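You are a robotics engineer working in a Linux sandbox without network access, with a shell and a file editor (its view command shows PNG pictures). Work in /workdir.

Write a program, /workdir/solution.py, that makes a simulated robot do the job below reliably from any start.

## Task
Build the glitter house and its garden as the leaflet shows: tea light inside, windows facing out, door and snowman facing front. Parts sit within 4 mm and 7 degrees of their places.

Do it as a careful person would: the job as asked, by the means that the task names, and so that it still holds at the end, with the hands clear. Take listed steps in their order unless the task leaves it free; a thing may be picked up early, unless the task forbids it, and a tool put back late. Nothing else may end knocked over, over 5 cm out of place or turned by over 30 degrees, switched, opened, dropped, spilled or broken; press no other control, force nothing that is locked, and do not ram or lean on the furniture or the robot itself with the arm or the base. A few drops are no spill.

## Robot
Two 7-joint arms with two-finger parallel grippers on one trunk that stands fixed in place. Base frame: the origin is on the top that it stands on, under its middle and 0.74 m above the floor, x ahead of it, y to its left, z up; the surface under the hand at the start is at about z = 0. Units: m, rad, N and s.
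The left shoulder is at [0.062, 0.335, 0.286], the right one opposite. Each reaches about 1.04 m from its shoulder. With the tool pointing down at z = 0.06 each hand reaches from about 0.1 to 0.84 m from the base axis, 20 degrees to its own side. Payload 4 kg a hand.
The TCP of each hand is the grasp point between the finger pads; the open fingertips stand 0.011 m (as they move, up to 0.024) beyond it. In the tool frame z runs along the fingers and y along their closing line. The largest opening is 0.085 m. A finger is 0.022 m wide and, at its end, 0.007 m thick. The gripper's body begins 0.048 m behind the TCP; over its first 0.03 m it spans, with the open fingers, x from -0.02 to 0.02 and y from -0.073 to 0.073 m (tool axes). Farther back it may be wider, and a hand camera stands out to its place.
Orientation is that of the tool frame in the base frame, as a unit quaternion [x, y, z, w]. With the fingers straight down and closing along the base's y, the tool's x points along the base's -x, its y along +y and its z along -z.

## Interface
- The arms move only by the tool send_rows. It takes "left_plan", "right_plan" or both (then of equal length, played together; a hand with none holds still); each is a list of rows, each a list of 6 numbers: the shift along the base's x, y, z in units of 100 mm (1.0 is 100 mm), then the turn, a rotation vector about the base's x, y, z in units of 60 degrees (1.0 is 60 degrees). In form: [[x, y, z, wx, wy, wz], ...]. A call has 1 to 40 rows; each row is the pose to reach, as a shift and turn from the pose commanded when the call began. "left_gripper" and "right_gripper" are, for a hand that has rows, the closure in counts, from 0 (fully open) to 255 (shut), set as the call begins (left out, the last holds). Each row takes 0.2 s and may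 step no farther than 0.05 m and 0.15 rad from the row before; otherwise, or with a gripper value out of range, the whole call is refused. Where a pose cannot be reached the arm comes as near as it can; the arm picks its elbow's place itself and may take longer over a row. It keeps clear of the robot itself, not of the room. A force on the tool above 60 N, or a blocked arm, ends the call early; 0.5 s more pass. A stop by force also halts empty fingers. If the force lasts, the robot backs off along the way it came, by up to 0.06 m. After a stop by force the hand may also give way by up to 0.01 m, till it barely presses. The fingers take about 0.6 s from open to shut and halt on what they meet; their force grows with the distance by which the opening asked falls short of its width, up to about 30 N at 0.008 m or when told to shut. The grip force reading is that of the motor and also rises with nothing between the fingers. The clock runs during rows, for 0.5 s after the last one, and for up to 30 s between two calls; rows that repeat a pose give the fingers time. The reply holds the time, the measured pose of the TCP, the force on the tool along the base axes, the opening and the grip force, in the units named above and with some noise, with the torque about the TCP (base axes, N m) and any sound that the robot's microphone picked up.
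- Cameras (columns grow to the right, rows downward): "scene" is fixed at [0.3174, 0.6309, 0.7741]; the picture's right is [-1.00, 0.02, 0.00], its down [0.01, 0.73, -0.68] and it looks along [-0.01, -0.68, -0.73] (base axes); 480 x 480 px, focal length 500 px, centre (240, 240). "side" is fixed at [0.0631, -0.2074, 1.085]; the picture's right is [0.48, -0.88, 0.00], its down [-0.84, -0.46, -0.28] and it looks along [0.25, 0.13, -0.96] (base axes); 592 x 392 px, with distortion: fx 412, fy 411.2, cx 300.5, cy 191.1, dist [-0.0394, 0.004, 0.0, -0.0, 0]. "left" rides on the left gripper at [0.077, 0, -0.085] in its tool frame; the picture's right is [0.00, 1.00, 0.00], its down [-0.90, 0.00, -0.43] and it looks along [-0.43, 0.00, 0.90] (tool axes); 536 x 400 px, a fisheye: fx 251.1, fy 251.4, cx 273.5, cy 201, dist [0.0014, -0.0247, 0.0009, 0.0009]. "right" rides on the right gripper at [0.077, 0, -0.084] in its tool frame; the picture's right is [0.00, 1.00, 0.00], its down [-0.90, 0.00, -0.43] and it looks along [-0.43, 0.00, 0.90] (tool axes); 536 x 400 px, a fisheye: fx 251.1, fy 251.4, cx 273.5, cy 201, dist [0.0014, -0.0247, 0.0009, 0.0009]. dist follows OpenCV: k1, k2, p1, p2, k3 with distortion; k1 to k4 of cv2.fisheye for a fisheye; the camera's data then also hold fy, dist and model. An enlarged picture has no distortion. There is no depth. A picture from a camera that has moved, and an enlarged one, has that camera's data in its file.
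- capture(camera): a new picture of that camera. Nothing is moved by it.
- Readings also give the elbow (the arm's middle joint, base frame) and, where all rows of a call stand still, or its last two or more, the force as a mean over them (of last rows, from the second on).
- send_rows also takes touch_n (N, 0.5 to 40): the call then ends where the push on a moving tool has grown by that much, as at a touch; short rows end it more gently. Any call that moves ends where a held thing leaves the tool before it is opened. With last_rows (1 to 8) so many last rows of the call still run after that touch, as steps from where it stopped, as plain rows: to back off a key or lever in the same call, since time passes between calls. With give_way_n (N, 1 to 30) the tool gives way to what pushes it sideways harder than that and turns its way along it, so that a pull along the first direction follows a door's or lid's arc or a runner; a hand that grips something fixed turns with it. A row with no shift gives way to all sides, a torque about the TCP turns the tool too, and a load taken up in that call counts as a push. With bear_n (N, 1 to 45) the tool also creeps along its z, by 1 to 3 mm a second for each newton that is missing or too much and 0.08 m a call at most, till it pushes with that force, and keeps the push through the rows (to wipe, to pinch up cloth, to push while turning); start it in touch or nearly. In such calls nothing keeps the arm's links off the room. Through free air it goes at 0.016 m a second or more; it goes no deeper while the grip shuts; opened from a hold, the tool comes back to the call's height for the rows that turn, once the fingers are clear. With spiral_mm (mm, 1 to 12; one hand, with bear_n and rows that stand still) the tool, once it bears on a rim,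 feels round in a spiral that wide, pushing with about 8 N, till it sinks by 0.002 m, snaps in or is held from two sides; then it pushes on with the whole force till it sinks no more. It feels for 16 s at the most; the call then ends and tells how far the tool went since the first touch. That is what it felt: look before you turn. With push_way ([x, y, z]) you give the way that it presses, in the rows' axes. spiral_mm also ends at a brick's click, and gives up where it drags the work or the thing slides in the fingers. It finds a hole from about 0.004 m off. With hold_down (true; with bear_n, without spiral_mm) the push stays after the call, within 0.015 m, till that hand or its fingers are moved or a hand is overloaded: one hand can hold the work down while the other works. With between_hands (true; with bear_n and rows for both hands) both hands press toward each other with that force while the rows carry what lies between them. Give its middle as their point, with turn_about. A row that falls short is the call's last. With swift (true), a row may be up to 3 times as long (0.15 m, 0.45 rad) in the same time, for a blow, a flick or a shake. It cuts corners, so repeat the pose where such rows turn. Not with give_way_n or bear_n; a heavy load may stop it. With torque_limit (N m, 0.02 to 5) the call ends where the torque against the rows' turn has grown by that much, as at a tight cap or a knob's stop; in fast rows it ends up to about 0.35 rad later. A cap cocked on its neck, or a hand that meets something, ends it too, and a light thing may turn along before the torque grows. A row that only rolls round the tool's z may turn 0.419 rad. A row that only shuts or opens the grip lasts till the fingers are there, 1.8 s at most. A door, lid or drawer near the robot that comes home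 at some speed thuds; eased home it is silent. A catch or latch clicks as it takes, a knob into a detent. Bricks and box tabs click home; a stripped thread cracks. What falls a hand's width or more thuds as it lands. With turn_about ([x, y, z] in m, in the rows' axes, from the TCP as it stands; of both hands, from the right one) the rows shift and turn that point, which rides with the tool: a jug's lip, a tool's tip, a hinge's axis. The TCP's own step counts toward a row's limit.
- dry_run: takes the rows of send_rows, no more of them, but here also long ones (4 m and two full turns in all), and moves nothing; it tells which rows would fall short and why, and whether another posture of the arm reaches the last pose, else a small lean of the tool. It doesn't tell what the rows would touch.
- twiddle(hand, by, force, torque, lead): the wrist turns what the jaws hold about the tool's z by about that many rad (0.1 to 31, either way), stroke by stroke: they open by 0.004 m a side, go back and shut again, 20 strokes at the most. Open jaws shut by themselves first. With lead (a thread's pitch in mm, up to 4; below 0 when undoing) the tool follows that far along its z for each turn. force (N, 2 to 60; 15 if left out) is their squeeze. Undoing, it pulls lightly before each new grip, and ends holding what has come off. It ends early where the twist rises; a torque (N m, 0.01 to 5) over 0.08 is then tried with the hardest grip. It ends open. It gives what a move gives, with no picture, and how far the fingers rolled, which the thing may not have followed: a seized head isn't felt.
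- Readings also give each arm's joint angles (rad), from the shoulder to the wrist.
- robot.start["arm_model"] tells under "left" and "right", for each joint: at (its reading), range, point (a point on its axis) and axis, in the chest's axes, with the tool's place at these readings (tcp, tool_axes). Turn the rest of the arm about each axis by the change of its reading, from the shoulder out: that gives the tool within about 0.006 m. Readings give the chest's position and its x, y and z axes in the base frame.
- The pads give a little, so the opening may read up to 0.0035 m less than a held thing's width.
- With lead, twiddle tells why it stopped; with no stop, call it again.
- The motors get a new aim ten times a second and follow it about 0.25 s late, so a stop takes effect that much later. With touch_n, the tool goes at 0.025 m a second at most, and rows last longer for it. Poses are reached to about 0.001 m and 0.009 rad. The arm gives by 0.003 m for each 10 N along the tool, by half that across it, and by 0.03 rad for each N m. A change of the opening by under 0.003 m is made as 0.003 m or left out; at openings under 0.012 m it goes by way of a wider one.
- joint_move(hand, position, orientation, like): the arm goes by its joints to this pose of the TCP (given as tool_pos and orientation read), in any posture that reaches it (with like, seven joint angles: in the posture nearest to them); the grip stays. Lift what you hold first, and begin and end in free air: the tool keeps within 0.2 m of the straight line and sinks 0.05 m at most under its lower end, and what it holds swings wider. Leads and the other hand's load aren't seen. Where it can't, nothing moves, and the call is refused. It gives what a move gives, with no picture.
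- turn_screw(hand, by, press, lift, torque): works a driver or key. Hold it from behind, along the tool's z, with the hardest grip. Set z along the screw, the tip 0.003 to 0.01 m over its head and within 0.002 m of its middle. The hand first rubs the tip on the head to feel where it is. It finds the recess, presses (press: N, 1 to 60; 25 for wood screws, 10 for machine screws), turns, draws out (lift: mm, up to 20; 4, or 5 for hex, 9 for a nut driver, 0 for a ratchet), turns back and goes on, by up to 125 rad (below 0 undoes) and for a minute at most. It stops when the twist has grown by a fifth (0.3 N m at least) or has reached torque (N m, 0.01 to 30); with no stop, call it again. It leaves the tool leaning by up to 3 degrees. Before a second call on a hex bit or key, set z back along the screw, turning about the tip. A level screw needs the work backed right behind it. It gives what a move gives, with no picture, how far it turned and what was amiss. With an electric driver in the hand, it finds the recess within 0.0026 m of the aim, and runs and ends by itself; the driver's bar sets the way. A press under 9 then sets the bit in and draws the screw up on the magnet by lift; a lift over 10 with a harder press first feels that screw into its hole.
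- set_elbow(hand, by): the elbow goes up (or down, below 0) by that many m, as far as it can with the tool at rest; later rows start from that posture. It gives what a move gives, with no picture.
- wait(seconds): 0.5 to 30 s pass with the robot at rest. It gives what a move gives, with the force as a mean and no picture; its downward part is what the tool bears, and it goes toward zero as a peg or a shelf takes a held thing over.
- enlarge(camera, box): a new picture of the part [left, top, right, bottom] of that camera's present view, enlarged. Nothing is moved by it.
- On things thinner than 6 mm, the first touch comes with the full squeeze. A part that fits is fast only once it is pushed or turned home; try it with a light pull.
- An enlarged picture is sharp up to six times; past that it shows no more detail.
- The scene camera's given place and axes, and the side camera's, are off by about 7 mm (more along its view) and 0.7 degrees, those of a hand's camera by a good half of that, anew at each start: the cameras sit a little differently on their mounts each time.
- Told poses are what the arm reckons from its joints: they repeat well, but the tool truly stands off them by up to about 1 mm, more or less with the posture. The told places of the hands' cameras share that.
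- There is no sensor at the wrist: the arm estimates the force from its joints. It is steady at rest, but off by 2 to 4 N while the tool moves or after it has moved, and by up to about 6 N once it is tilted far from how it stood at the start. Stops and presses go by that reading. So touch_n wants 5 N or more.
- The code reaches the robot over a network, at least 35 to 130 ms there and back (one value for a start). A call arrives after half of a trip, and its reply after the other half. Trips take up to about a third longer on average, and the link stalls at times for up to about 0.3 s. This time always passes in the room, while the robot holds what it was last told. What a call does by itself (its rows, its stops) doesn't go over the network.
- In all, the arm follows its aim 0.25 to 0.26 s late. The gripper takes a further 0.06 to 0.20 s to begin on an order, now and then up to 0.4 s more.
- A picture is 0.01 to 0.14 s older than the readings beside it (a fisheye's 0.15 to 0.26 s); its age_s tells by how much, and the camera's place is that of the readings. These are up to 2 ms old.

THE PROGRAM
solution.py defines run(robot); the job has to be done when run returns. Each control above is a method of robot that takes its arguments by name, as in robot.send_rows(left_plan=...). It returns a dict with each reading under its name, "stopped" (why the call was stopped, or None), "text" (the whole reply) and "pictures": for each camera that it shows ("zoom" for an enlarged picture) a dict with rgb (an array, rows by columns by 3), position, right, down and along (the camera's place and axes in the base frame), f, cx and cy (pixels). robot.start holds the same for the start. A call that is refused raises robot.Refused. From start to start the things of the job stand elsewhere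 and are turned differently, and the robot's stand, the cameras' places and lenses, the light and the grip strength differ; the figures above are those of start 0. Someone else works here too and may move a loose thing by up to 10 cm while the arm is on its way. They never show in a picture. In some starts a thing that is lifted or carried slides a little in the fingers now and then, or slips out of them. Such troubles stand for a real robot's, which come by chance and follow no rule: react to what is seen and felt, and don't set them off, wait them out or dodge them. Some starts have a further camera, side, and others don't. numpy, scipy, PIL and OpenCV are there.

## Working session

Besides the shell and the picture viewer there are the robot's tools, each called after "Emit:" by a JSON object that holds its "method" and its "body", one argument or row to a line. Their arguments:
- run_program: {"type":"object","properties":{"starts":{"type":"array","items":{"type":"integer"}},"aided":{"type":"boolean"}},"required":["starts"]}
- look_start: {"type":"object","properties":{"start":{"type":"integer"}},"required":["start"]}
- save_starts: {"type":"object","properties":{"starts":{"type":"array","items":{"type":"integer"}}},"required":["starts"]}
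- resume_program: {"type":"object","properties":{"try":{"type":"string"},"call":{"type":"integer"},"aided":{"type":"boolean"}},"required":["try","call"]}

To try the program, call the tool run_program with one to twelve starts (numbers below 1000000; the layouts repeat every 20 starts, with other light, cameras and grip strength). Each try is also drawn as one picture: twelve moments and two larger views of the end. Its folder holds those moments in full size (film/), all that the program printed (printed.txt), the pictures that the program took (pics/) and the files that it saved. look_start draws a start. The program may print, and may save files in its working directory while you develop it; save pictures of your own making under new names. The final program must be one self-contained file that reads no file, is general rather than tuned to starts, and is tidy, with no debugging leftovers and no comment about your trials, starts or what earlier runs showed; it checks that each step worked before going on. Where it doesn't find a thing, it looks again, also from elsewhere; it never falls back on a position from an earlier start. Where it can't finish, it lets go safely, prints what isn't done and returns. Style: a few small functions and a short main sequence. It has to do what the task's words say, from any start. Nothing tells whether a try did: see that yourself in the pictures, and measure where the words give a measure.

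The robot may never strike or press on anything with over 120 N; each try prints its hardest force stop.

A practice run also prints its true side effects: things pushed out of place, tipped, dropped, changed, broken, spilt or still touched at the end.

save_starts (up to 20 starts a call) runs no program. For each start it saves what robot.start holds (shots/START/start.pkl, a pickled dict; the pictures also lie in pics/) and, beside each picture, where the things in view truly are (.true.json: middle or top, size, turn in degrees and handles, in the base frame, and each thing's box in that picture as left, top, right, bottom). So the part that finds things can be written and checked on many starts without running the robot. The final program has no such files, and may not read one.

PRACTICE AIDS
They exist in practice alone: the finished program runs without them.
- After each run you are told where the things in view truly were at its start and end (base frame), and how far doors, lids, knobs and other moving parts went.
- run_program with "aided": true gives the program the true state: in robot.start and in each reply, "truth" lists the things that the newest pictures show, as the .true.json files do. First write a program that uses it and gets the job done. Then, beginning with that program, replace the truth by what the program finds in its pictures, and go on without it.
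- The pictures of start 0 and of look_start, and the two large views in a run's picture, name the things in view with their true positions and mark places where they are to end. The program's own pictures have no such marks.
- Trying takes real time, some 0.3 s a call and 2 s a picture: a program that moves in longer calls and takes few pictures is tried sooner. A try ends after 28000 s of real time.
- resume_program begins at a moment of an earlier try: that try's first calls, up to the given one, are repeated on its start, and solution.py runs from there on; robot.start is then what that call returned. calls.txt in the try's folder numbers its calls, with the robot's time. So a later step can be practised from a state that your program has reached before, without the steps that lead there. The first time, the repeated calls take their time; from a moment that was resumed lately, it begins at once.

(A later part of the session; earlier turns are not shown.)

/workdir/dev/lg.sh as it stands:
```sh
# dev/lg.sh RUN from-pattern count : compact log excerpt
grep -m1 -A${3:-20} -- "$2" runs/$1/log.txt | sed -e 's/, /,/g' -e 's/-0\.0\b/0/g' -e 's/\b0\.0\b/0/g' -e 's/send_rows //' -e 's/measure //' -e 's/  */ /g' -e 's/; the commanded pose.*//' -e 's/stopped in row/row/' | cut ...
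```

Emit:
{"method": "run_program", "body": {
  "starts": [3,7,13,1,8],
  "aided": true
}}

```text
start 3: the program ran to its end; ended at 1344 s after 1047 calls; force stops 0; side effects: none; picture: runs/013_start3/film.png
truly, at the start (base frame, m): snowy base middle [0.37, -0.002, 0.013], turned -91.0 degrees; battery tea light middle [0.279, 0.19, 0.037], turned -97.0 degrees; door wall middle [0.384, 0.344, 0.066], turned -91.0 degrees; back wall middle [0.44, 0.344, 0.066], turned -91.0 degrees; side wall middle [0.386, 0.232, 0.042], turned -91.0 degrees; side wall middle [0.438, 0.232, 0.042], turned -91.0 degrees; house roof middle [0.396, -0.37, 0.059], turned -132.0 degrees; green tree half middle [0.253, -0.227, 0.057], turned -90.0 degrees; teal tree half middle [0.365, -0.227, 0.057], turned -90.0 degrees; green tree half middle [0.309, -0.227, 0.057], turned -90.0 degrees; teal tree half middle [0.421, -0.227, 0.057], turned -90.0 degrees; picket fence middle [0.273, 0.346, 0.029], turned -91.0 degrees; picket fence middle [0.328, 0.345, 0.029], turned -91.0 degrees; snowman body middle [0.066, -0.192, 0.025], turned -136.0 degrees; snowman head middle [0.169, -0.153, 0.015], turned 36.0 degrees; street lamp middle [0.263, -0.383, 0.053], turned -90.0 degrees
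truly, at the end (base frame, m): snowy base middle [0.37, -0.002, 0.013], turned -91.0 degrees; battery tea light middle [0.401, -0.003, 0.04], turned 10.0 degrees; door wall middle [0.364, -0.002, 0.067], turned -91.0 degrees; back wall middle [0.436, -0.003, 0.067], turned 89.0 degrees; side wall middle [0.402, 0.04, 0.043], turned 179.0 degrees; side wall middle [0.401, -0.045, 0.043], turned -1.0 degrees; house roof middle [0.403, -0.003, 0.115], turned -91.0 degrees; green tree half middle [0.412, 0.097, 0.058], turned -91.0 degrees; teal tree half middle [0.412, 0.097, 0.058], turned -1.0 degrees; green tree half middle [0.402, -0.103, 0.058], turned -91.0 degrees; teal tree half middle [0.402, -0.103, 0.058], turned -1.0 degrees; picket fence middle [0.298, -0.079, 0.037], turned -91.0 degrees; picket fence middle [0.301, 0.077, 0.03], turned -91.0 degrees; snowman body middle [0.341, 0.071, 0.034], turned 179.0 degrees; snowman head middle [0.341, 0.071, 0.064], turned -97.0 degrees; street lamp middle [0.34, -0.07, 0.054], turned -93.0 degrees
right fence: the right fence does not go in
right fence: the right fence does not go in
right fence: the right fence does not go in
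right fence: the right fence does not go in
right fence: the right fence does not go in
right fence: the right fence does not go in
right fence: the right fence does not go in
right fence: the right fence does not go in
Not done: the right fence could not be put in its place

start 7: the program ran to its end; ended at 1440 s after 1197 calls; force stops 0; side effects: none; picture: runs/013_start7/film.png
truly, at the start (base frame, m): snowy base middle [0.309, 0.018, 0.013], turned -90.0 degrees; battery tea light middle [0.258, 0.213, 0.037], turned 19.0 degrees; door wall middle [0.367, 0.351, 0.066], turned -86.0 degrees; back wall middle [0.423, 0.355, 0.066], turned -86.0 degrees; side wall middle [0.378, 0.24, 0.042], turned -86.0 degrees; side wall middle [0.43, 0.243, 0.042], turned -86.0 degrees; house roof middle [0.404, -0.351, 0.059], turned -152.0 degrees; green tree half middle [0.253, -0.227, 0.057], turned -90.0 degrees; teal tree half middle [0.365, -0.227, 0.057], turned -90.0 degrees; green tree half middle [0.309, -0.227, 0.057], turned -90.0 degrees; teal tree half middle [0.421, -0.227, 0.057], turned -90.0 degrees; picket fence middle [0.256, 0.344, 0.029], turned -86.0 degrees; picket fence middle [0.311, 0.348, 0.029], turned -86.0 degrees; snowman body middle [0.285, -0.443, 0.025], turned 152.0 degrees; snowman head middle [0.178, -0.4, 0.015], turned 128.0 degrees; street lamp middle [0.263, -0.383, 0.053], turned -90.0 degrees
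truly, at the end (base frame, m): snowy base middle [0.308, 0.018, 0.013], turned -91.0 degrees; battery tea light middle [0.34, 0.018, 0.04], turned -52.0 degrees; door wall middle [0.302, 0.018, 0.067], turned -91.0 degrees; back wall middle [0.374, 0.018, 0.067], turned 89.0 degrees; side wall middle [0.341, 0.061, 0.043], turned 179.0 degrees; side wall middle [0.34, -0.025, 0.043], turned -1.0 degrees; house roof middle [0.339, 0.018, 0.115], turned -90.0 degrees; green tree half middle [0.349, 0.118, 0.058], turned -91.0 degrees; teal tree half middle [0.349, 0.118, 0.058], turned -1.0 degrees; green tree half middle [0.341, -0.082, 0.058], turned -91.0 degrees; teal tree half middle [0.341, -0.082, 0.058], turned -1.0 degrees; picket fence middle [0.237, -0.059, 0.03], turned -91.0 degrees; picket fence middle [0.239, 0.097, 0.03], turned -91.0 degrees; snowman body middle [0.279, 0.09, 0.034], turned -84.0 degrees; snowman head middle [0.278, 0.09, 0.064], turned -87.0 degrees; street lamp middle [0.279, -0.05, 0.054], turned -1.0 degrees
street lamp: the arm fell short
right fence: the right fence does not go in
right fence: the right fence does not go in
right fence: the right fence does not go in
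right fence: the right fence does not go in
right fence: the right fence does not go in
right fence: the right fence does not go in
right fence: the right fence does not go in
right fence: the right fence does not go in
Not done: the right fence could not be put in its place

start 13: the program ran to its end; ended at 994 s after 799 calls; force stops 0; side effects: none; picture: runs/013_start13/film.png
truly, at the start (base frame, m): snowy base middle [0.309, -0.008, 0.013], turned -86.0 degrees; battery tea light middle [0.227, 0.21, 0.037], turned 138.0 degrees; door wall middle [0.324, 0.345, 0.066], turned -90.0 degrees; back wall middle [0.38, 0.345, 0.066], turned -90.0 degrees; side wall middle [0.328, 0.233, 0.042], turned -90.0 degrees; side wall middle [0.38, 0.233, 0.042], turned -90.0 degrees; house roof middle [0.332, -0.367, 0.059], turned 179.0 degrees; green tree half middle [0.196, -0.231, 0.057], turned -87.0 degrees; teal tree half middle [0.307, -0.225, 0.057], turned -87.0 degrees; green tree half middle [0.252, -0.228, 0.057], turned -87.0 degrees; teal tree half middle [0.363, -0.223, 0.057], turned -87.0 degrees; picket fence middle [0.213, 0.345, 0.029], turned -90.0 degrees; picket fence middle [0.268, 0.345, 0.029], turned -90.0 degrees; snowman body middle [0.17, -0.062, 0.025], turned -159.0 degrees; snowman head middle [0.244, -0.47, 0.015], turned 177.0 degrees; street lamp middle [0.213, -0.386, 0.053], turned -87.0 degrees
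truly, at the end (base frame, m): snowy base middle [0.309, -0.008, 0.013], turned -86.0 degrees; battery tea light middle [0.341, -0.006, 0.04], turned 31.0 degrees; door wall middle [0.303, -0.008, 0.067], turned -86.0 degrees; back wall middle [0.375, -0.003, 0.067], turned 94.0 degrees; side wall middle [0.338, 0.037, 0.043], turned -176.0 degrees; side wall middle [0.344, -0.048, 0.043], turned 4.0 degrees; house roof middle [0.34, -0.006, 0.115], turned -86.0 degrees; green tree half middle [0.343, 0.094, 0.058], turned -86.0 degrees; teal tree half middle [0.307, -0.225, 0.057], turned -87.0 degrees; green tree half middle [0.354, -0.17, 0.041], turned 94.0 degrees; teal tree half middle [0.363, -0.223, 0.057], turned -87.0 degrees; picket fence middle [0.213, 0.345, 0.029], turned -90.0 degrees; picket fence middle [0.268, 0.345, 0.029], turned -90.0 degrees; snowman body middle [0.17, -0.062, 0.025], turned -159.0 degrees; snowman head middle [0.244, -0.47, 0.015], turned 177.0 degrees; street lamp middle [0.213, -0.386, 0.053], turned -87.0 degrees
right green tree half: the right green tree half does not go in
right green tree half: the right green tree half does not go in
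right green tree half: the right green tree half does not go in
right green tree half: the right green tree half does not go in
right green tree half: the right green tree half does not go in
right green tree half: the right green tree half does not go in
right green tree half: the right green tree half does not go in
right green tree half: the right green tree half does not go in
Not done: the right green tree half could not be put in its place

start 1: the program ran to its end; ended at 1042 s after 758 calls; force stops 0; side effects: none; picture: runs/013_start1/film.png
truly, at the start (base frame, m): snowy base middle [0.318, -0.05, 0.013], turned -80.0 degrees; battery tea light middle [0.241, 0.166, 0.037], turned 134.0 degrees; door wall middle [0.324, 0.295, 0.066], turned -90.0 degrees; back wall middle [0.38, 0.295, 0.066], turned -90.0 degrees; side wall middle [0.328, 0.183, 0.042], turned -90.0 degrees; side wall middle [0.38, 0.183, 0.042], turned -90.0 degrees; house roof middle [0.373, -0.46, 0.049], turned 58.0 degrees; green tree half middle [0.193, -0.271, 0.057], turned -91.0 degrees; teal tree half middle [0.305, -0.274, 0.057], turned -91.0 degrees; green tree half middle [0.249, -0.272, 0.057], turned -91.0 degrees; teal tree half middle [0.361, -0.275, 0.057], turned -91.0 degrees; picket fence middle [0.213, 0.295, 0.029], turned -90.0 degrees; picket fence middle [0.268, 0.295, 0.029], turned -90.0 degrees; snowman body middle [0.064, -0.448, 0.025], turned -97.0 degrees; snowman head middle [0.428, -0.383, 0.012], turned 94.0 degrees; street lamp middle [0.2, -0.427, 0.053], turned -91.0 degrees
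truly, at the end (base frame, m): snowy base middle [0.317, -0.051, 0.013], turned -80.0 degrees; battery tea light middle [0.349, -0.045, 0.04], turned 150.0 degrees; door wall middle [0.311, -0.052, 0.067], turned -80.0 degrees; back wall middle [0.382, -0.039, 0.067], turned 100.0 degrees; side wall middle [0.341, -0.003, 0.043], turned -170.0 degrees; side wall middle [0.356, -0.087, 0.043], turned 10.0 degrees; house roof middle [0.348, -0.045, 0.115], turned -80.0 degrees; green tree half middle [0.34, 0.055, 0.058], turned -81.0 degrees; teal tree half middle [0.34, 0.055, 0.058], turned 10.0 degrees; green tree half middle [0.368, -0.143, 0.058], turned -80.0 degrees; teal tree half middle [0.368, -0.144, 0.058], turned 10.0 degrees; picket fence middle [0.213, 0.295, 0.029], turned -90.0 degrees; picket fence middle [0.268, 0.295, 0.029], turned -90.0 degrees; snowman body middle [0.276, 0.015, 0.034], turned 132.0 degrees; snowman head middle [0.119, -0.114, 0.015], turned 134.0 degrees; street lamp middle [0.302, -0.122, 0.054], turned -80.0 degrees
back wall: the back wall does not go in
back wall: the back wall does not go in
snowman head: stopped in row 5 (right hand): the arm was blocked (hand on something outside); the commanded pose is now the measured one
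snowman head: the arm fell short
snowman head: no way to the seat of the snowman head
snowman head: no way to the seat of the snowman head
snowman head: no way to the seat of the snowman head
snowman head: no way to the seat of the snowman head
snowman head: no way to the seat of the snowman head
snowman head: no way to the seat of the snowman head
Not done: the arm fell short
un
    builder.park(*builder.arms)
    ~~~~~~~~~~~~^^^^^^^^^^^^^^^
  File "solution.py", line 1016, in park
    arm.go(arm.line(arm.T, next(self.hand(arm).ways_out(shifted(arm.T, 5 * UP)), arm.T), 20))
    ~~~~~~^^^^^^^^^^^^^^^^^^^^^^^^^^^^^^^^^^^^^^^^^^^^^^^^^^^^^^^^^^^^^^^^^^^^^^^^^^^^^^^^^^^
  File "solution.py", line 884, in go
    raise Trouble(stopped)
<run_path>.Trouble: the arm fell short

start 8: the program ran to its end; ended at 1206 s after 982 calls; force stops 0; side effects: none; picture: runs/013_start8/film.png
truly, at the start (base frame, m): snowy base middle [0.348, 0.043, 0.013], turned -81.0 degrees; battery tea light middle [0.247, 0.281, 0.037], turned 158.0 degrees; door wall middle [0.377, 0.389, 0.066], turned -95.0 degrees; back wall middle [0.433, 0.384, 0.066], turned -95.0 degrees; side wall middle [0.371, 0.277, 0.042], turned -95.0 degrees; side wall middle [0.423, 0.272, 0.042], turned -95.0 degrees; house roof middle [0.361, -0.355, 0.049], turned -86.0 degrees; green tree half middle [0.249, -0.183, 0.057], turned -86.0 degrees; teal tree half middle [0.361, -0.176, 0.057], turned -86.0 degrees; green tree half middle [0.305, -0.179, 0.057], turned -86.0 degrees; teal tree half middle [0.417, -0.172, 0.057], turned -86.0 degrees; picket fence middle [0.267, 0.399, 0.029], turned -95.0 degrees; picket fence middle [0.322, 0.394, 0.029], turned -95.0 degrees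; snowman body middle [0.157, -0.094, 0.025], turned -70.0 degrees; snowman head middle [0.194, -0.016, 0.015], turned -27.0 degrees; street lamp middle [0.269, -0.338, 0.053], turned -86.0 degrees
truly, at the end (base frame, m): snowy base middle [0.334, 0.063, 0.013], turned -64.0 degrees; battery tea light middle [0.362, 0.076, 0.04], turned -71.0 degrees; door wall middle [0.328, 0.06, 0.067], turned -64.0 degrees; back wall middle [0.393, 0.091, 0.067], turned 116.0 degrees; side wall middle [0.343, 0.115, 0.043], turned -154.0 degrees; side wall middle [0.381, 0.038, 0.043], turned 26.0 degrees; house roof middle [0.438, 0.187, 0.041], turned -83.0 degrees; green tree half middle [0.325, 0.17, 0.058], turned -64.0 degrees; teal tree half middle [0.326, 0.17, 0.058], turned 26.0 degrees; green tree half middle [0.408, -0.013, 0.058], turned -64.0 degrees; teal tree half middle [0.408, -0.013, 0.058], turned 26.0 degrees; picket fence middle [0.267, 0.399, 0.029], turned -95.0 degrees; picket fence middle [0.322, 0.394, 0.029], turned -95.0 degrees; snowman body middle [0.157, -0.094, 0.025], turned -70.0 degrees; snowman head middle [0.194, -0.016, 0.015], turned -27.0 degrees; street lamp middle [0.339, -0.01, 0.054], turned -64.0 degrees
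street lamp: the street lamp does not go in
street lamp: the street lamp does not go in
street lamp: the street lamp does not go in
street lamp: the street lamp does not go in
street lamp: the street lamp does not go in
street lamp: the street lamp does not go in
street lamp: the street lamp does not go in
street lamp: the arm fell short
Not done: the street lamp could not be put in its place
```

```bash
cd /workdir && bash dev/lg.sh 013_start7 "choose right fence" 14 200; echo; bash dev/lg.sh 013_start13 "choose right green" 12 200
```

```text
 717 1042.6 choose right fence right on base lean 0/0 grip [36.0,0,35.0]
 721 1050.3 #107 check wall rack 0.76 | right fence 0.41 d[0.5,-0.5,0,0.3,0,0.8] true[0.5,-1.9,0] y-86.0/-86 t0/0.3
 725 1056.3 right gap 3.3 F [-0.3,-1.6,0.4] z 54.1 
 726 1057.8 pick right fence
 732 1069.9 #108 base 0.77 true[0,0.1,0.8] | right fence 0.68 d[3.0,0,-1.2,0,0.5,0] true[-0.1,1.3,1.6] y-90.0/-90 t0/0.5 seat[2.5,-2.6,18.4,-0.4,0.3,0.6]
 736 1072.3 #109 base 0.76 true[-0.1,0.2,0.7] | right fence 0.65 d[0.3,0,-0.1,0,0,0] true[0.3,1.3,1.4] y-91.0/-91 t0/0.3 seat[0.5,0.3,19.4,0.2,0,-0.3]
 739 1076.2 right gap 2.6 F [-1.1,-1.6,1.6] z 67.9 row 5 (right hand): the force on the tool changed by as much as was asked
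 741 1076.2 #110 base 0.73 true[-0.2,0.2,0.7] | right fence 0.59 d[-1.1,0,1.0,0,1.7,0] true[0.4,1.3,1.6] y-90.0/-90 t2/2.4 seat[-1.4,-0.1,13.3,-0.1,2.3,-0.1]
 744 1077.8 #111 base 0.82 true[-0.2,0.2,0.7] | right fence 0.70 d[0.3,0,0,0,0,0] true[-0.1,1.5,1.9] y-90.0/-90 t1/1.8 seat[-1.0,-0.6,20.9,0,1.7,-0.1]
 747 1082.3 right gap 3.3 F [0,-4.5,7.0] z 57.3 
 749 1082.3 #112 base 0.78 true[-0.1,0.7,0.9] | right fence 0.57 d[-3.0,0,3.6,0,6.1,0] true[0.7,1.8,4.0] y-90.0/-90 t8/6.4 seat[-2.0,-0.1,5.2,0.2,6.2,-0.1]
 752 1084.2 #113 base 0.74 true[-0.1,0.3,1.0] | right fence 0.67 d[-0.9,0,1.7,0,1.8,0] true[0.1,1.2,2.3] y-90.0/-91 t8/8.0 seat[-2.8,0.5,24.1,0.3,7.8,-0.2]
 756 1086.8 #114 base 0.72 true[0.1,0.6,0.9] | right fence 0.54 d[-0.2,0,-0.1,0,0,0] true[-0.2,2.2,2.3] y-90.0/-90 t0/0.4 seat[0.1,0.1,19.8,0.2,0.1,0.4]
 759 1091.2 right gap 2.6 F [-0.6,0,0.6] z 61.6 row 7 (right hand): the force on the tool changed by as much as was asked
 761 1091.2 #115 base 0.75 true[-0.1,0.9,1.0] | right fence 0.59 d[-2.1,0,1.8,0,5.5,0] true[0.4,1.7,4.5] y-91.0/-91 t6/5.9 seat[-1.0,0.2,8.8,-0.1,5.8,-0.1]

 334 587.8 choose right green tree half left on base lean 0/0 grip [0,0,83.0]
 338 596.3 #44 check tree rack 0.51 | right green tree half 0.67 d[0.4,-0.3,0,0.1,0,-0.6] true[1.1,-0.6,0] y-87.0/-88 t0/0.1
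 342 602.2 left gap 2.8 F [0.3,0.4,1.0] z 102.0 
 343 603.8 pick right green tree half
 349 612.8 #45 base 0.71 true[0.4,0.6,0.4] | right green tree half 0.78 d[2.6,0,0.5,0,-0.2,0] true[-0.5,2.6,0.4] y-86.0/-86 t0/0.3 seat[2.7,0.6,20.5,0.1,-0.1,0.2]
 353 615.6 #46 base 0.71 true[0.8,-1.2,0.5] | right green tree half 0.75 d[1.2,0,-0.4,0,-0.1,0] true[-0.3,3.8,-0.1] y-86.0/-86 t0/0.4 seat[2.8,-0.4,19.1,0,-0.2,0.1]
 357 618.3 #47 base 0.65 true[0.6,-2.6,0.5] | right green tree half 0.76 d[-1.2,0,0.1,0,0.1,0] true[-0.5,2.5,-0.3] y-86.0/-86 t1/0.3 seat[0.3,-0.1,20.3,0.2,0.4,0.1]
 360 622.6 left gap 2.8 F [-0.1,1.1,0.2] z 116.9 row 5 (left hand): the force on the tool changed by as much as was asked
 362 622.6 #48 base 0.65 true[0.7,-2.5,0.6] | right green tree half 0.77 d[-0.2,0,0.1,0,0.2,0] true[0,2.4,0.2] y-86.0/-86 t0/0.2 seat[-0.6,0.6,13.9,0.1,0.2,0.1]
 365 624.4 #49 base 0.67 true[0.8,-2.6,0.7] | right green tree half 0.75 d[-0.2,0,-0.3,0,0.1,0] true[0.1,2.3,0.2] y-86.0/-86 t0/0.1 seat[-0.7,0.5,19.9,0,0.2,0.1]
 368 628.7 left gap 2.8 F [-0.1,1.8,2.4] z 117.1 row 6 (left hand): the force on the tool changed by as much as was asked
 370 628.7 #50 base 0.64 true[0.3,-2.9,0.7] | right green tree half 0.75 d[-0.5,0,-0.5,0,-0.1,0] true[0.6,2.3,0.7] y-86.0/-86 t0/0.3 seat[0.7,-1.6,13.4,0,-0.1,0]
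 373 630.6 #51 base 0.66 true[0.7,-2.5,0.7] | right green tree half 0.78 d[0.4,0,0.4,0,0.1,0] true[0.2,2.9,0.1] y-86.0/-86 t0/0.3 seat[-0.1,-0.7,19.9,0,0,0]
```

```bash
cd /workdir && bash dev/lg.sh 013_start8 "choose street lamp" 12 200; grep -n "SHORT\|blocked\|RAISED" runs/013_start8/log.txt | cut -c1-150 | head -12; grep "#.*measure" runs/013_start8/log.txt | grep lamp | awk '{print $1, $5,$6,$7,$8,$9}' | awk 'NR%12==1' | head -12 | tr '\n' ';'
```

```text
 508 797.7 choose street lamp left on base lean 15/15 grip [0,0,81.0]
 512 806.0 #71 check tree rack 0.45 | street lamp 0.78 d[2.8,0,0,-0.1,-0.9,0.3] true[0.3,0,0.5] y-86.0/-86 t0/0.9
 516 811.7 left gap 19.6 F [0.9,1.1,0.6] z 100.5 
 517 813.2 pick street lamp
 523 823.1 #72 base 0.89 true[0.4,-0.6,0.1] | street lamp 0.69 d[-0.2,0,-1.4,0,0.6,0] true[0,-1.1,0.9] y-81.0/-81 t1/0.9 seat[0.3,-0.5,18.5,-0.3,0.8,-0.3]
 526 827.6 left gap 19.6 F [-0.1,0.5,0.6] z 115.1 row 6 (left hand): the force on the tool changed by as much as was asked
 528 827.6 #73 base 0.85 true[-0.1,-1.0,0.5] | street lamp 0.61 d[0.1,0,0.1,0,-0.6,0] true[-1.2,-0.7,1.1] y-81.0/-81 t2/0.8 seat[1.3,-0.6,12.7,-0.2,-0.7,0.3]
 531 829.3 #74 base 0.83 true[0.1,-0.9,0.4] | street lamp 0.57 d[-1.6,0,0.5,0,1.5,0] true[-0.7,-1.3,1.3] y-81.0/-81 t2/0.8 seat[-0.7,-0.7,20.4,-0.2,0.8,0.3]
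 534 833.5 left gap 19.6 F [0,0.6,0.8] z 114.6 row 5 (left hand): the force on the tool changed by as much as was asked
 536 833.5 #75 base 0.84 true[0.1,-0.9,0.6] | street lamp 0.53 d[0.6,0,0,0,-0.8,0] true[-1.6,0.2,1.0] y-81.0/-81 t3/1.2 seat[1.5,-0.5,12.9,0.2,-1.2,-0.2]
 539 835.2 #76 base 0.85 true[0.2,-0.8,0.6] | street lamp 0.52 d[-2.2,0,0.5,0,1.6,0] true[-1.3,-0.9,1.4] y-81.0/-81 t3/0.4 seat[-1.1,-0.5,20.5,0.2,0.4,-0.2]
 542 839.4 left gap 19.6 F [1.1,2.3,0.2] z 114.2 row 5 (left hand): the force on the tool changed by as much as was asked
 544 839.4 #77 base 0.83 true[0,-1.2,0.7] | street lamp 0.46 d[-0.5,0,-0.1,0,0.2,0] true[-1.6,-1.0,2.0] y-81.0/-81 t4/0.1 seat[1.4,-0.8,13.0,0.2,0.1,-0.3]
193: 578  865.1 place RAISED Trouble the street lamp does not go in
216: 643  915.9 place RAISED Trouble the street lamp does not go in
236: 696  959.5 place RAISED Trouble the street lamp does not go in
256: 749 1003.2 place RAISED Trouble the street lamp does not go in
278: 810 1053.2 place RAISED Trouble the street lamp does not go in
299: 867 1102.6 place RAISED Trouble the street lamp does not go in
324: 940 1160.6 place RAISED Trouble the street lamp does not go in
332: 963 1181.2   SHORT [-0.9 -0.7  4.2] 1.1 [ -7.  57. -37. 144.  38. -46.  39.] 2
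333: 964 1182.1   SHORT [-0.4 -0.9  3.2] 1.7 [ -6.  57. -37. 144.  37. -46.  39.] 2
337: 971 1186.5   SHORT [-0.5 -1.1  5.4] 1.9 [ -7.  59. -37. 144.  39. -48.  40.] 2
338: 972 1187.4   SHORT [-0.5 -1.   5.7] 1.7 [ -7.  59. -37. 144.  39. -47.  40.] 2
340: 975 1189.0   SHORT [-0.3 -1.6  5.8] 1.9 [ -7.  59. -37. 144.  39. -48.  41.] 2
523 base 0.89 true[0.4, -0.6, 0.1];571 base 0.83 true[-0.1, -0.7, 0.5];624 base 0.87 true[0.9, -0.8, 0.6];678 base 0.85 true[0.2, -0.8, 0.7];731 base 0.85 true[0.2, -0.4, 0.0];784 base 0.87 true[-0.2, -0.7, 0.0];837 base 0.86 true[-0.6, -0.4, -0.2];889 base 0.85 true[2.0, 0.2, 1.1];938 base 0.89 true[0.5, -0.6, -0.2];
```

```bash
cd /workdir; ls; ls dev src; wc -l src/*.py; ls tries 2>/dev/null | tail -30
```

```text
dev
pics
runs
shots
solution.py
src
start0
dev:
all.sh
build.py
draw.py
ed.py
exam.py
exp1.py
exp2.py
exp3.py
exp4.py
exp_common.py
f_head.py
f_roof.py
fake.py
fakeall.sh
fitp.py
hook.py
hook_roof.py
kit_truth.py
lg.sh
lib0.py
m1.py
m_base.py
rect.py
resid.py
sheet.py
snap.py
sol.py
surv.py
t1.py
t2.py
t3.py
t4.py
t5.py
t6.py
t7.py
t8.py
t_calib.py
t_exam.py
t_tray.py
truth.py

src:
a_geometry.py
b_models.py
c_vision.py
d_robot.py
e_routes.py
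f_finding.py
g_building.py
  223 src/a_geometry.py
  192 src/b_models.py
  338 src/c_vision.py
  155 src/d_robot.py
   62 src/e_routes.py
  177 src/f_finding.py
  209 src/g_building.py
 1356 total
```

```bash
cd /workdir; cat src/a_geometry.py src/b_models.py
```

```text
"""Builds the glitter house and its garden in the leaflet's order.

Every thing is modelled as a few convex solids. The hand cameras find the things by matching these models
to their pictures, and grips and paths are chosen by testing a model of the hand against them.
Lengths are in mm, angles in degrees unless said otherwise, poses are 4 x 4 matrices.
"""
import heapq
import itertools
from collections import Counter, namedtuple
from functools import lru_cache

import cv2
import numpy as np
from numpy.linalg import inv, norm
from scipy.spatial import ConvexHull
from scipy.spatial.transform import Rotation

UP = np.array([0.0, 0.0, 1.0])


class Trouble(Exception):
    """A step did not work out."""


class Lost(Trouble):
    """A thing is not where it was thought to be."""


# ---------------------------------------------------------------- geometry

def frame(position, rotation=np.eye(3)):
    T = np.eye(4)
    T[:3, :3], T[:3, 3] = rotation, position
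    return T


def pose(x=0, y=0, z=0, yaw=0, pitch=0, roll=0):
    return frame((x, y, z), Rotation.from_euler("ZYX", (yaw, pitch, roll), degrees=True).as_matrix())


def nudge(d):
    """The pose of a shift d[:3] and a rotation vector d[3:]."""
    return frame(d[:3], cv2.Rodrigues(np.radians(d[3:]))[0])


def shifted(T, by):
    return frame(T[:3, 3] + by, T[:3, :3])


def moved(T, points):
    return points @ T[:3, :3].T + T[:3, 3]


def unit(v):
    return v / (norm(v, axis=-1, keepdims=True) + 1e-12)


def angle(a, b):
    return np.degrees(np.arccos(np.clip(np.sum(a * b, axis=-1), -1, 1)))


def turn_between(A, B):
    return np.degrees(Rotation.from_matrix(A[:3, :3].T @ B[:3, :3]).magnitude())


def box(xs, ys, zs):
    return np.array(list(itertools.product(xs, ys, zs)), float)


def plate(outline, ys=(-1.5, 1.5)):
    return np.array([(x, y, z) for x, z in outline for y in ys], float)


def lathe(profile, sides=18, at=(0, 0)):
    turns = np.arange(sides) * 2 * np.pi / sides
    return np.array([(at[0] + r * np.cos(t), at[1] + r * np.sin(t), z) for r, z in profile for t in turns])


def mirrored(points):
    return points * (-1, 1, 1)


def rod(a, b, radius):
    along = unit(np.subtract(b, a))
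    side = unit(np.cross(along, (0.31, 0.83, 0.46)))
    ring = lathe([(radius, 0)], 10) @ np.array([side, np.cross(along, side), along])
    return np.vstack([ring + a, ring + b])


class Solid:
    """A convex body of one colour, as the planes of its faces."""

    def __init__(self, colour, corners):
        self.colour, self.corners, self.hull = colour, corners, ConvexHull(corners)
        _, first = np.unique(np.round(self.hull.equations, 4), axis=0, return_index=True)
        self.planes = self.hull.equations[first]
        self.middle = (corners.min(0) + corners.max(0)) / 2
        self.radius = norm(corners - self.middle, axis=1).max()

    def distance(self, points):
        return (points @ self.planes[:, :3].T + self.planes[:, 3]).max(1)

    def pierce(self, origin, rays):
        """Where rays enter each plane and where they leave it."""
        slope = rays @ self.planes[:, :3].T + 1e-12
        reach = -(self.planes[:, :3] @ origin + self.planes[:, 3]) / slope
        return np.where(slope < 0, reach, -np.inf), np.where(slope > 0, reach, np.inf)

    def edge_points(self, spacing):
        """Rows of: point, direction, and the normals of the two faces that meet there."""
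        rows, normals = [], self.hull.equations[:, :3]
        for i, corners in enumerate(self.hull.simplices):
            for k, j in enumerate(self.hull.neighbors[i]):
                a, b = self.corners[np.delete(corners, k)]
                if j > i and normals[i] @ normals[j] < 0.9999 and norm(b - a) > 0.5:
                    n = max(1, round(norm(b - a) / spacing))
                    rows += [[*(a + (b - a) * (s + 0.5) / n), *unit(b - a), *normals[i], *normals[j]] for s in range(n)]
        return np.array(rows)

    def face_points(self, spacing):
        """Rows of: point and normal, spread evenly over the surface."""
        a, b, c = self.corners[self.hull.simplices].transpose(1, 0, 2)
        area = np.cumsum(norm(np.cross(b - a, c - a), axis=1) / 2)
        k = np.arange(max(1, round(area[-1] / spacing ** 2)))
        face = np.searchsorted(area, (k + 0.5) / len(k) * area[-1])
        u, v = np.sqrt(k * 0.7548777 % 1)[:, None], (k * 0.5698403 % 1)[:, None]
        return np.hstack([(1 - u) * a[face] + u * (1 - v) * b[face] + u * v * c[face], self.hull.equations[face, :3]])


class Shape:
    """Solids that make up one thing, less its hollows, with points on its outer faces and edges."""

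    def __init__(self, pieces, spacing=None, hollows=()):
        self.solids, self.hollows = ([Solid(colour, corners) for colour, corners in group] for group in (pieces, hollows))
        self.corners = np.vstack([s.corners for s in self.solids])
        self.middle = (self.corners.min(0) + self.corners.max(0)) / 2
        self.radius = norm(self.corners - self.middle, axis=1).max()
        if spacing:
            faces = [self.outside(s.face_points(spacing), s, 0.01) for s in self.solids]
            self.faces, self.spacing = np.vstack(faces), spacing
            self.colours = np.concatenate([np.full(len(f), s.colour) for f, s in zip(faces, self.solids)])
            self.edges = np.vstack([self.outside(s.edge_points(spacing / 2), s, -0.2) for s in self.solids])
            self.cloud = np.vstack([self.faces[:, :3], self.edges[::2, :3], self.corners])
            for hollow in self.hollows:
                rim = hollow.edge_points(spacing / 3)
                rim = rim[rim[:, 2] > hollow.corners[:, 2].max() - 0.01]
                walls = np.where(rim[:, 8:9] > 0.99, rim[:, 9:], rim[:, 6:9])
                self.edges = np.vstack([self.edges, np.column_stack([rim[:, :6], np.tile(UP, (len(rim), 1)), -walls])])
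            self.outline = self.corners[ConvexHull(self.corners).vertices]

    def outside(self, rows, own, margin):
        for solid in self.solids:
            if solid is not own and len(rows):
                rows = rows[solid.distance(rows[:, :3]) > margin]
        return rows

    def distance(self, other, T, limit):
        """The distance, up to a limit, to another shape at the pose T."""
        middle, points = moved(T, other.middle), None
        if norm(middle - self.middle) < self.radius + other.radius + limit:
            for solid in self.solids:
                if solid.distance(middle[None])[0] < other.radius + limit:
                    points = moved(T, other.cloud) if points is None else points
                    limit = min(limit, solid.distance(points).min())
        return limit


class Thing:
    """A shape at a pose, T. It moves along with its carrier."""

    rests, freedom = None, (10, 10, 0, 0, 0, 4)

    def __init__(self, name, shape, T=np.eye(4), carrier=None):
        self.name, self.shape = name, shape
        self.put(T, carrier)

    def put(self, T, carrier=None):
        self.carrier, self.local = carrier, T if carrier is None else inv(carrier.T) @ T

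    T = property(lambda self: self.local if self.carrier is None else self.carrier.T @ self.local,
                 lambda self, T: self.put(T, self.carrier))

    def rides_on(self, other):
        return self.carrier is other or isinstance(self.carrier, Thing) and self.carrier.rides_on(other)

    def pose_on(self, other):
        return self.local if self.carrier is other else self.carrier.pose_on(other) @ self.local

    def middle(self):
        return moved(self.T, self.shape.middle)

    def slots(self):
        """Poses in which something would hold it upright."""
        return []

    def settle(self):
        pass


def cast(origin, rays, things):
    """First hits of unit rays: their distance, colour and normal."""
    reach, colour, normal = np.full(len(rays), np.inf), np.full(len(rays), UNKNOWN), np.zeros((len(rays), 3))

    def passing(o, d, body):
        to = body.middle - o
        return np.flatnonzero(d @ to > np.sqrt(to @ to - body.radius ** 2) if to @ to > body.radius ** 2 else np.ones(len(d)))

    for thing in things:
        R, o, d = thing.T[:3, :3], moved(inv(thing.T), origin), rays @ thing.T[:3, :3]
        near, hits = passing(o, d, thing.shape), np.zeros(len(rays), bool)
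        for solid in thing.shape.solids if len(near) else ():
            k = near[passing(o, d[near], solid)]
            if len(k):
                entries, exits = solid.pierce(o, d[k])
                hit = (0 < entries.max(1)) & (entries.max(1) < np.minimum(exits.min(1), reach[k]))
                k, entries = k[hit], entries[hit]
                hits[k], reach[k], colour[k], normal[k] = True, entries.max(1), solid.colour, solid.planes[entries.argmax(1), :3] @ R.T
        for hollow in thing.shape.hollows if hits.any() else ():
            k = np.flatnonzero(hits)[passing(o, d[hits], hollow)]
            k = k[hollow.distance(o + d[k] * reach[k, None]) < 0.01]
            exits = hollow.pierce(o, d[k])[1]
            reach[k], colour[k], normal[k] = exits.min(1), hollow.colour, -hollow.planes[exits.argmin(1), :3] @ R.T
    return reach, colour, normal

# ---------------------------------------------------------------- the kit

WHITE, CREAM, BEIGE, RED, BRICK, GREEN, TEAL, BLACK, AMBER, ORANGE, BROWN, WOOD, RACK, SLOT, ROBOT, UNKNOWN = range(16)

BASE_TOP, SLOT_FLOOR, RACK_TOP, RACK_SLOT_FLOOR = 20.0, 7.0, 18.0, 6.0
BOARDS = ("base", "wall rack", "tree rack")
GABLE = [(-45, 0), (45, 0), (45, 74), (0, 119), (-45, 74)]


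def rack_shape(width, depth):
    return Shape([(RACK, box((-width / 2, width / 2), (-depth / 2, depth / 2), (0, RACK_TOP)))], 5)


def leaflet_shape():
    return Shape([(CREAM, np.array([(x, y, z) for x in (-212, 212) for y, z in ((0, 0), (148, 257), (200, 0))]))], 10)


def tray_shape():
    sides = [box((-135, 135), (112, 115), (0, 52)), box((132, 135), (-115, 115), (0, 52))]
    return Shape([(CREAM, p) for side in sides for p in (side, side * (-1, -1, 1))]
                 + [(CREAM, box((-132, 132), (-112, 112), (0, 4))), (RED, lathe([(80, 4), (70, 35), (30, 55)], 24))], 8)


def base_shape():
    slots = [(0, -2, 90.6, 3.6), (0, 66, 90.6, 3.6), (-42.5, 32, 3.6, 60.6), (42.5, 32, 3.6, 60.6),
             (-100, 40, 26.6, 3.6), (-100, 40, 3.6, 26.6), (100, 34, 26.6, 3.6), (100, 34, 3.6, 26.6),
             (-78, -70, 90.6, 3.6), (78, -70, 90.6, 3.6), (-72, -30, 8.6, 8.6), (68, -28, 10.6, 10.6)]

    def cavity(x, y, dx, dy, *levels):
        return np.vstack([box((x - dx / 2 - wider, x + dx / 2 + wider), (y - dy / 2 - wider, y + dy / 2 + wider), (z,)) for wider, z in levels])

    chamfers = [(WHITE, cavity(*slot, (0, BASE_TOP - 1.2), (1.2, BASE_TOP))) for slot in slots]
    return Shape([(WHITE, box((-140, 140), (-85, 85), (0, BASE_TOP))), (WHITE, lathe([(23.1, 20), (23.1, 25.8)], 24, (0, 32)))], 5,
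                 chamfers + [(SLOT, cavity(*slot, (0, SLOT_FLOOR), (0, BASE_TOP - 1.2))) for slot in slots])


def painted(colour, xs, zs, layer):
    return colour, box(xs, (-1.5 - 0.02 * layer, -1.48 - 0.02 * layer), zs)


def wall_shape(outline, windows, extras=()):
    panes = [painted(colour, (x - 9 + rim, x + 9 - rim), (z - 11 + rim, z + 11 - rim), 1 + rim / 2)
             for x, z in windows for colour, rim in ((CREAM, 0), (AMBER, 2))]
    return Shape([(CREAM, plate(outline, (-1.48, 1.48))), (RED, plate(outline, (-1.5, -1.48))), (BEIGE, plate(outline, (1.48, 1.5))),
                  *panes, *extras], 3)


def door_wall_shape():
    return wall_shape(GABLE, [(-29.5, 42), (29.5, 42), (0, 86)], [
        painted(CREAM, (-12, 12), (13, 55), 1), painted(GREEN, (-10, 10), (15, 53), 2), (WHITE, box((-15, 15), (-9.5, -1.5), (57, 60)))])


def tree_shape(colour, slot_from_top):
    tiers = [(0, 13, 22, 13), (22, 29, 48, 17), (48, 23.5, 52, 21.7), (52, 21.7, 74, 12), (74, 18, 102, 5.5)]
    pieces = []
    for z0, w0, z1, w1 in tiers:
        if (z0 >= 52) == slot_from_top:
            half = plate([(1.8, z0), (w0, z0), (w1, z1), (1.8, z1)])
            pieces += [half, mirrored(half)]
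        else:
            pieces.append(plate([(-w0, z0), (w0, z0), (w1, z1), (-w1, z1)]))
    return Shape([(colour, p) for p in pieces], 3)


def fence_shape():
    pickets = [plate([(x - 4, 18), (x + 4, 18), (x + 4, 41), (x, 46), (x - 4, 41)]) for x in np.linspace(-41, 41, 7)]
    rails = [box((-45, 45), (-1.5, 1.5), zs) for zs in ((0, 18), (31, 37))]
    return Shape([(BROWN, p) for p in pickets + rails], 3)


def roof_shape():
    slope = plate([(0, 51.5), (51.5, 0), (52, 0), (52, 4), (0, 56)], (-44, 44))
    ribs = [plate([(0, 45.5), (45.5, 0), (51.5, 0), (0, 51.5)], ys) for ys in ((-42, -39), (39, 42))]
    halves = [(WHITE, p) for half in [slope] + ribs for p in (half, mirrored(half))]
    return Shape(halves + [(BRICK, plate([(12, 44), (30, 26), (30, 78), (12, 78)], (-1, 17))),
                           (WHITE, box((11.2, 30.8), (-1.8, 17.8), (78, 80.6)))], 3)


def lamp_shape():
    def square(*levels):
        return np.vstack([box((-h, h), (-h, h), (z,)) for h, z in levels])
    return Shape([(BLACK, square((5, 0), (5, 26))), (BLACK, square((2.5, 26), (2.5, 67))),
                  (AMBER, square((8, 67), (8, 83))), (BLACK, square((10, 83), (10, 84), (2, 93)))], 2)


def tea_light_shape():
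    return Shape([(CREAM, lathe([(18.3, 0), (19, 0.7), (19, 17.3), (18.3, 18)], 24)),
                  (AMBER, lathe([(2.5, 18), (4.5, 23), (3.8, 29), (1, 37)], 10))], 2)


def body_shape():
    return Shape([(WOOD, lathe([(3, 0), (4, 1), (4, 12.5)], 12)), (WOOD, lathe([(2.5, 40), (2.5, 47), (1.6, 49)], 12)),
                  (CREAM, lathe([(9.5, 12.5), (13.8, 17.5), (15, 25.3), (13.8, 31.5), (9.2, 37.7)])),
                  (RED, lathe([(10.3, 37.7), (9.5, 40)]))], 1.6)


def head_shape():
    return Shape([(CREAM, lathe([(7, 0), (10, 3.5), (11, 8.8), (10.3, 13.3), (7.5, 17)])),
                  (BLACK, lathe([(12, 17), (12, 18.5)])), (BLACK, lathe([(7.5, 18.5), (7.5, 29.8)])),
                  (ORANGE, moved(pose(z=9, roll=90), lathe([(2, 10.5), (0.3, 18.5)], 8)))], 1.4)


Grip = namedtuple("Grip", "T width cost")


def fingertip(gap):
    """How far the fingers reach beyond the TCP."""
    return 24.5 - 57.15 + np.sqrt(57.15 ** 2 - (gap / 2 - 6) ** 2)


def pinches(width, lowest, across=(0,), leans=range(-45, 46, 15), spins=(0,), at=(0, 0), cost=0):
    """Poses of the hand on an upright part, with the pads reaching down to the lowest level."""
    grips = []
    for x, lean, spin, flip in itertools.product(across, leans, spins, (0, 180)):
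        pad = pose(x, 0, lowest + 11 * (abs(np.sin(np.radians(lean))) + np.cos(np.radians(lean))), pitch=180 + lean)
        grips.append(Grip(pose(*at, yaw=spin) @ pad @ pose(z=11 - fingertip(width), yaw=flip), width, cost + (lean / 15) ** 2 + abs(x) / 6))
    return grips


class Part(Thing):
    """A piece of the kit: where it sits on its support, by which turns it may sit there, and how it can be gripped.

    rests lists how it may lie about: the tilt of its axis, and by how much it may be rolled about that.
    """

    def __init__(self, name, shape, support, seat, grips, turns=(0,), rests=((90, 0), (-90, 0)), rack=None, slot=np.eye(4)):
        super().__init__(name, shape, slot, rack)
        self.support, self.seats, self.grips, self.rests = support, [seat @ pose(yaw=turn) for turn in turns], grips, rests
        self.round, self.rack, self.rack_slots = len(turns) > 4, rack, [slot] * bool(rack)
        self.freedom, self.pauses, self.slack = (4, 4, 4, 5, 5, 0 if self.round else 6), [18], 5

    def slots(self):
        return [self.rack.T @ slot @ pose(yaw=turn) for slot in self.rack_slots for turn in (0, 180)] + [self.support.T @ s for s in self.seats]

    def level(self):
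        """The turn about its own axis that makes a grip close level on a round part, however it lies."""
        return pose(yaw=np.degrees(np.arctan2(self.T[2, 1], self.T[2, 0])) if self.rests[1][0] > 45 else 0)

    def offset(self, support, seat):
        """By how many mm and degrees it is off a seat."""
        goal = support.T @ seat
        turn = angle(self.T[:3, 2], goal[:3, 2]) if self.round else turn_between(self.T, goal)
        return norm(self.middle() - moved(goal, self.shape.middle)), turn

    def seated(self):
        return any(shift < 3 and turn < self.slack for shift, turn in (self.offset(self.support, seat) for seat in self.seats))

    def settle(self):
        """Lets it ride on what it now sits in. A round part on its seat takes on its support's front."""
        if self.seated():
            self.put(self.T, self.support)
            self.local = self.local @ pose(yaw=-self.round * np.degrees(np.arctan2(self.local[1, 0], self.local[0, 0])))
        else:
            racked = any(self.offset(self.rack, slot)[0] < 3 for slot in self.rack_slots)
            self.put(self.T, self.rack if racked else None)


def kit(base, wall_rack, tree_rack):
    """The parts in the leaflet's order."""
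    around, side = range(0, 360, 30), [(-30, 0), (30, 0), (30, 72), (-30, 72)]

    def racked(name, shape, seat, grips, rack, slot, turns=(0,), support=base):
        return Part(name, shape, support, seat, grips, turns, rack=rack, slot=pose(*slot, RACK_SLOT_FLOOR))

    def slot(x, y, yaw=0):
        return pose(x, y, SLOT_FLOOR, yaw)

    light = Part("tea light", tea_light_shape(), base, pose(0, 32, BASE_TOP),
                 pinches(38, 8.5, (0, 4), (0, 15, 30, 45, 60), around), around, [(0, 0), (90, 0), (133, 0)])
    gables = [racked("back wall", wall_shape(GABLE, [(-20, 45), (20, 45)]), slot(0, 66, 180), pinches(3, 88), wall_rack, (-51, 91)),
              racked("door wall", door_wall_shape(), slot(0, -2), pinches(3, 88), wall_rack, (-51, 39))]
    sides = [racked(f"{name} wall", wall_shape(side, [(-14, 45), (14, 45)]), slot(42.5 * sign, 32, 90 * sign), pinches(3, 52, (0, -7, 7)),
                    wall_rack, (61, y)) for name, sign, y in (("left", -1, 39), ("right", 1, 91))]
    roof = Part("roof", roof_shape(), base, pose(0, 32, 74.5), pinches(20, 60, spins=(0, 90), at=(21, 8)), rests=[(0, 0), (11, 180)])
    greens = [racked(f"{name} green tree half", tree_shape(GREEN, True), slot(*at), pinches(3, 72), tree_rack, (-68.5, y), (0, 180))
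              for name, at, y in (("left", (-100, 40), -84.5), ("right", (100, 34), -28.5))]
    teals = [racked(f"{name} teal tree half", tree_shape(TEAL, False), np.eye(4), pinches(3, 68, (-16.5, 16.5)), tree_rack, (-68.5, y),
                    (90, -90), green) for name, green, y in zip(("left", "right"), greens, (27.5, 83.5))]
    lamp = racked("street lamp", lamp_shape(), slot(68, -28), pinches(20, 68, spins=(0, 90)), tree_rack, (87.5, -74.5), (0, 180, 90, -90))
    body = Part("snowman body", body_shape(), base, pose(-72, -30, 8.5),
                pinches(30, 16, (0,), (0, 15, 30, 45, 60), around), around, [(0, 0), (90, 0)])
    head = Part("snowman head", head_shape(), body, pose(z=40), pinches(15, 20, (0, 3, 6), (0, 15, 30, 45, 60), around),
                rests=[(0, 0), (85, 180)])
    fences = [racked(f"{name} fence", fence_shape(), slot(x, -70), pinches(3, 24, (0, -14, 14, -27, 27, -36, 36)), wall_rack, (-51, y), (0, 180))
              for name, x, y in (("left", -78, -21), ("right", 78, -76))]
    roof.slack = 2.8
    for teal in teals:
        teal.pauses = [56, 18]
    for fence in fences:
        fence.rack_slots += [gable.local for gable in gables]
    return [light, *gables, *sides, roof, *greens, *teals, lamp, body, head, *fences]
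```

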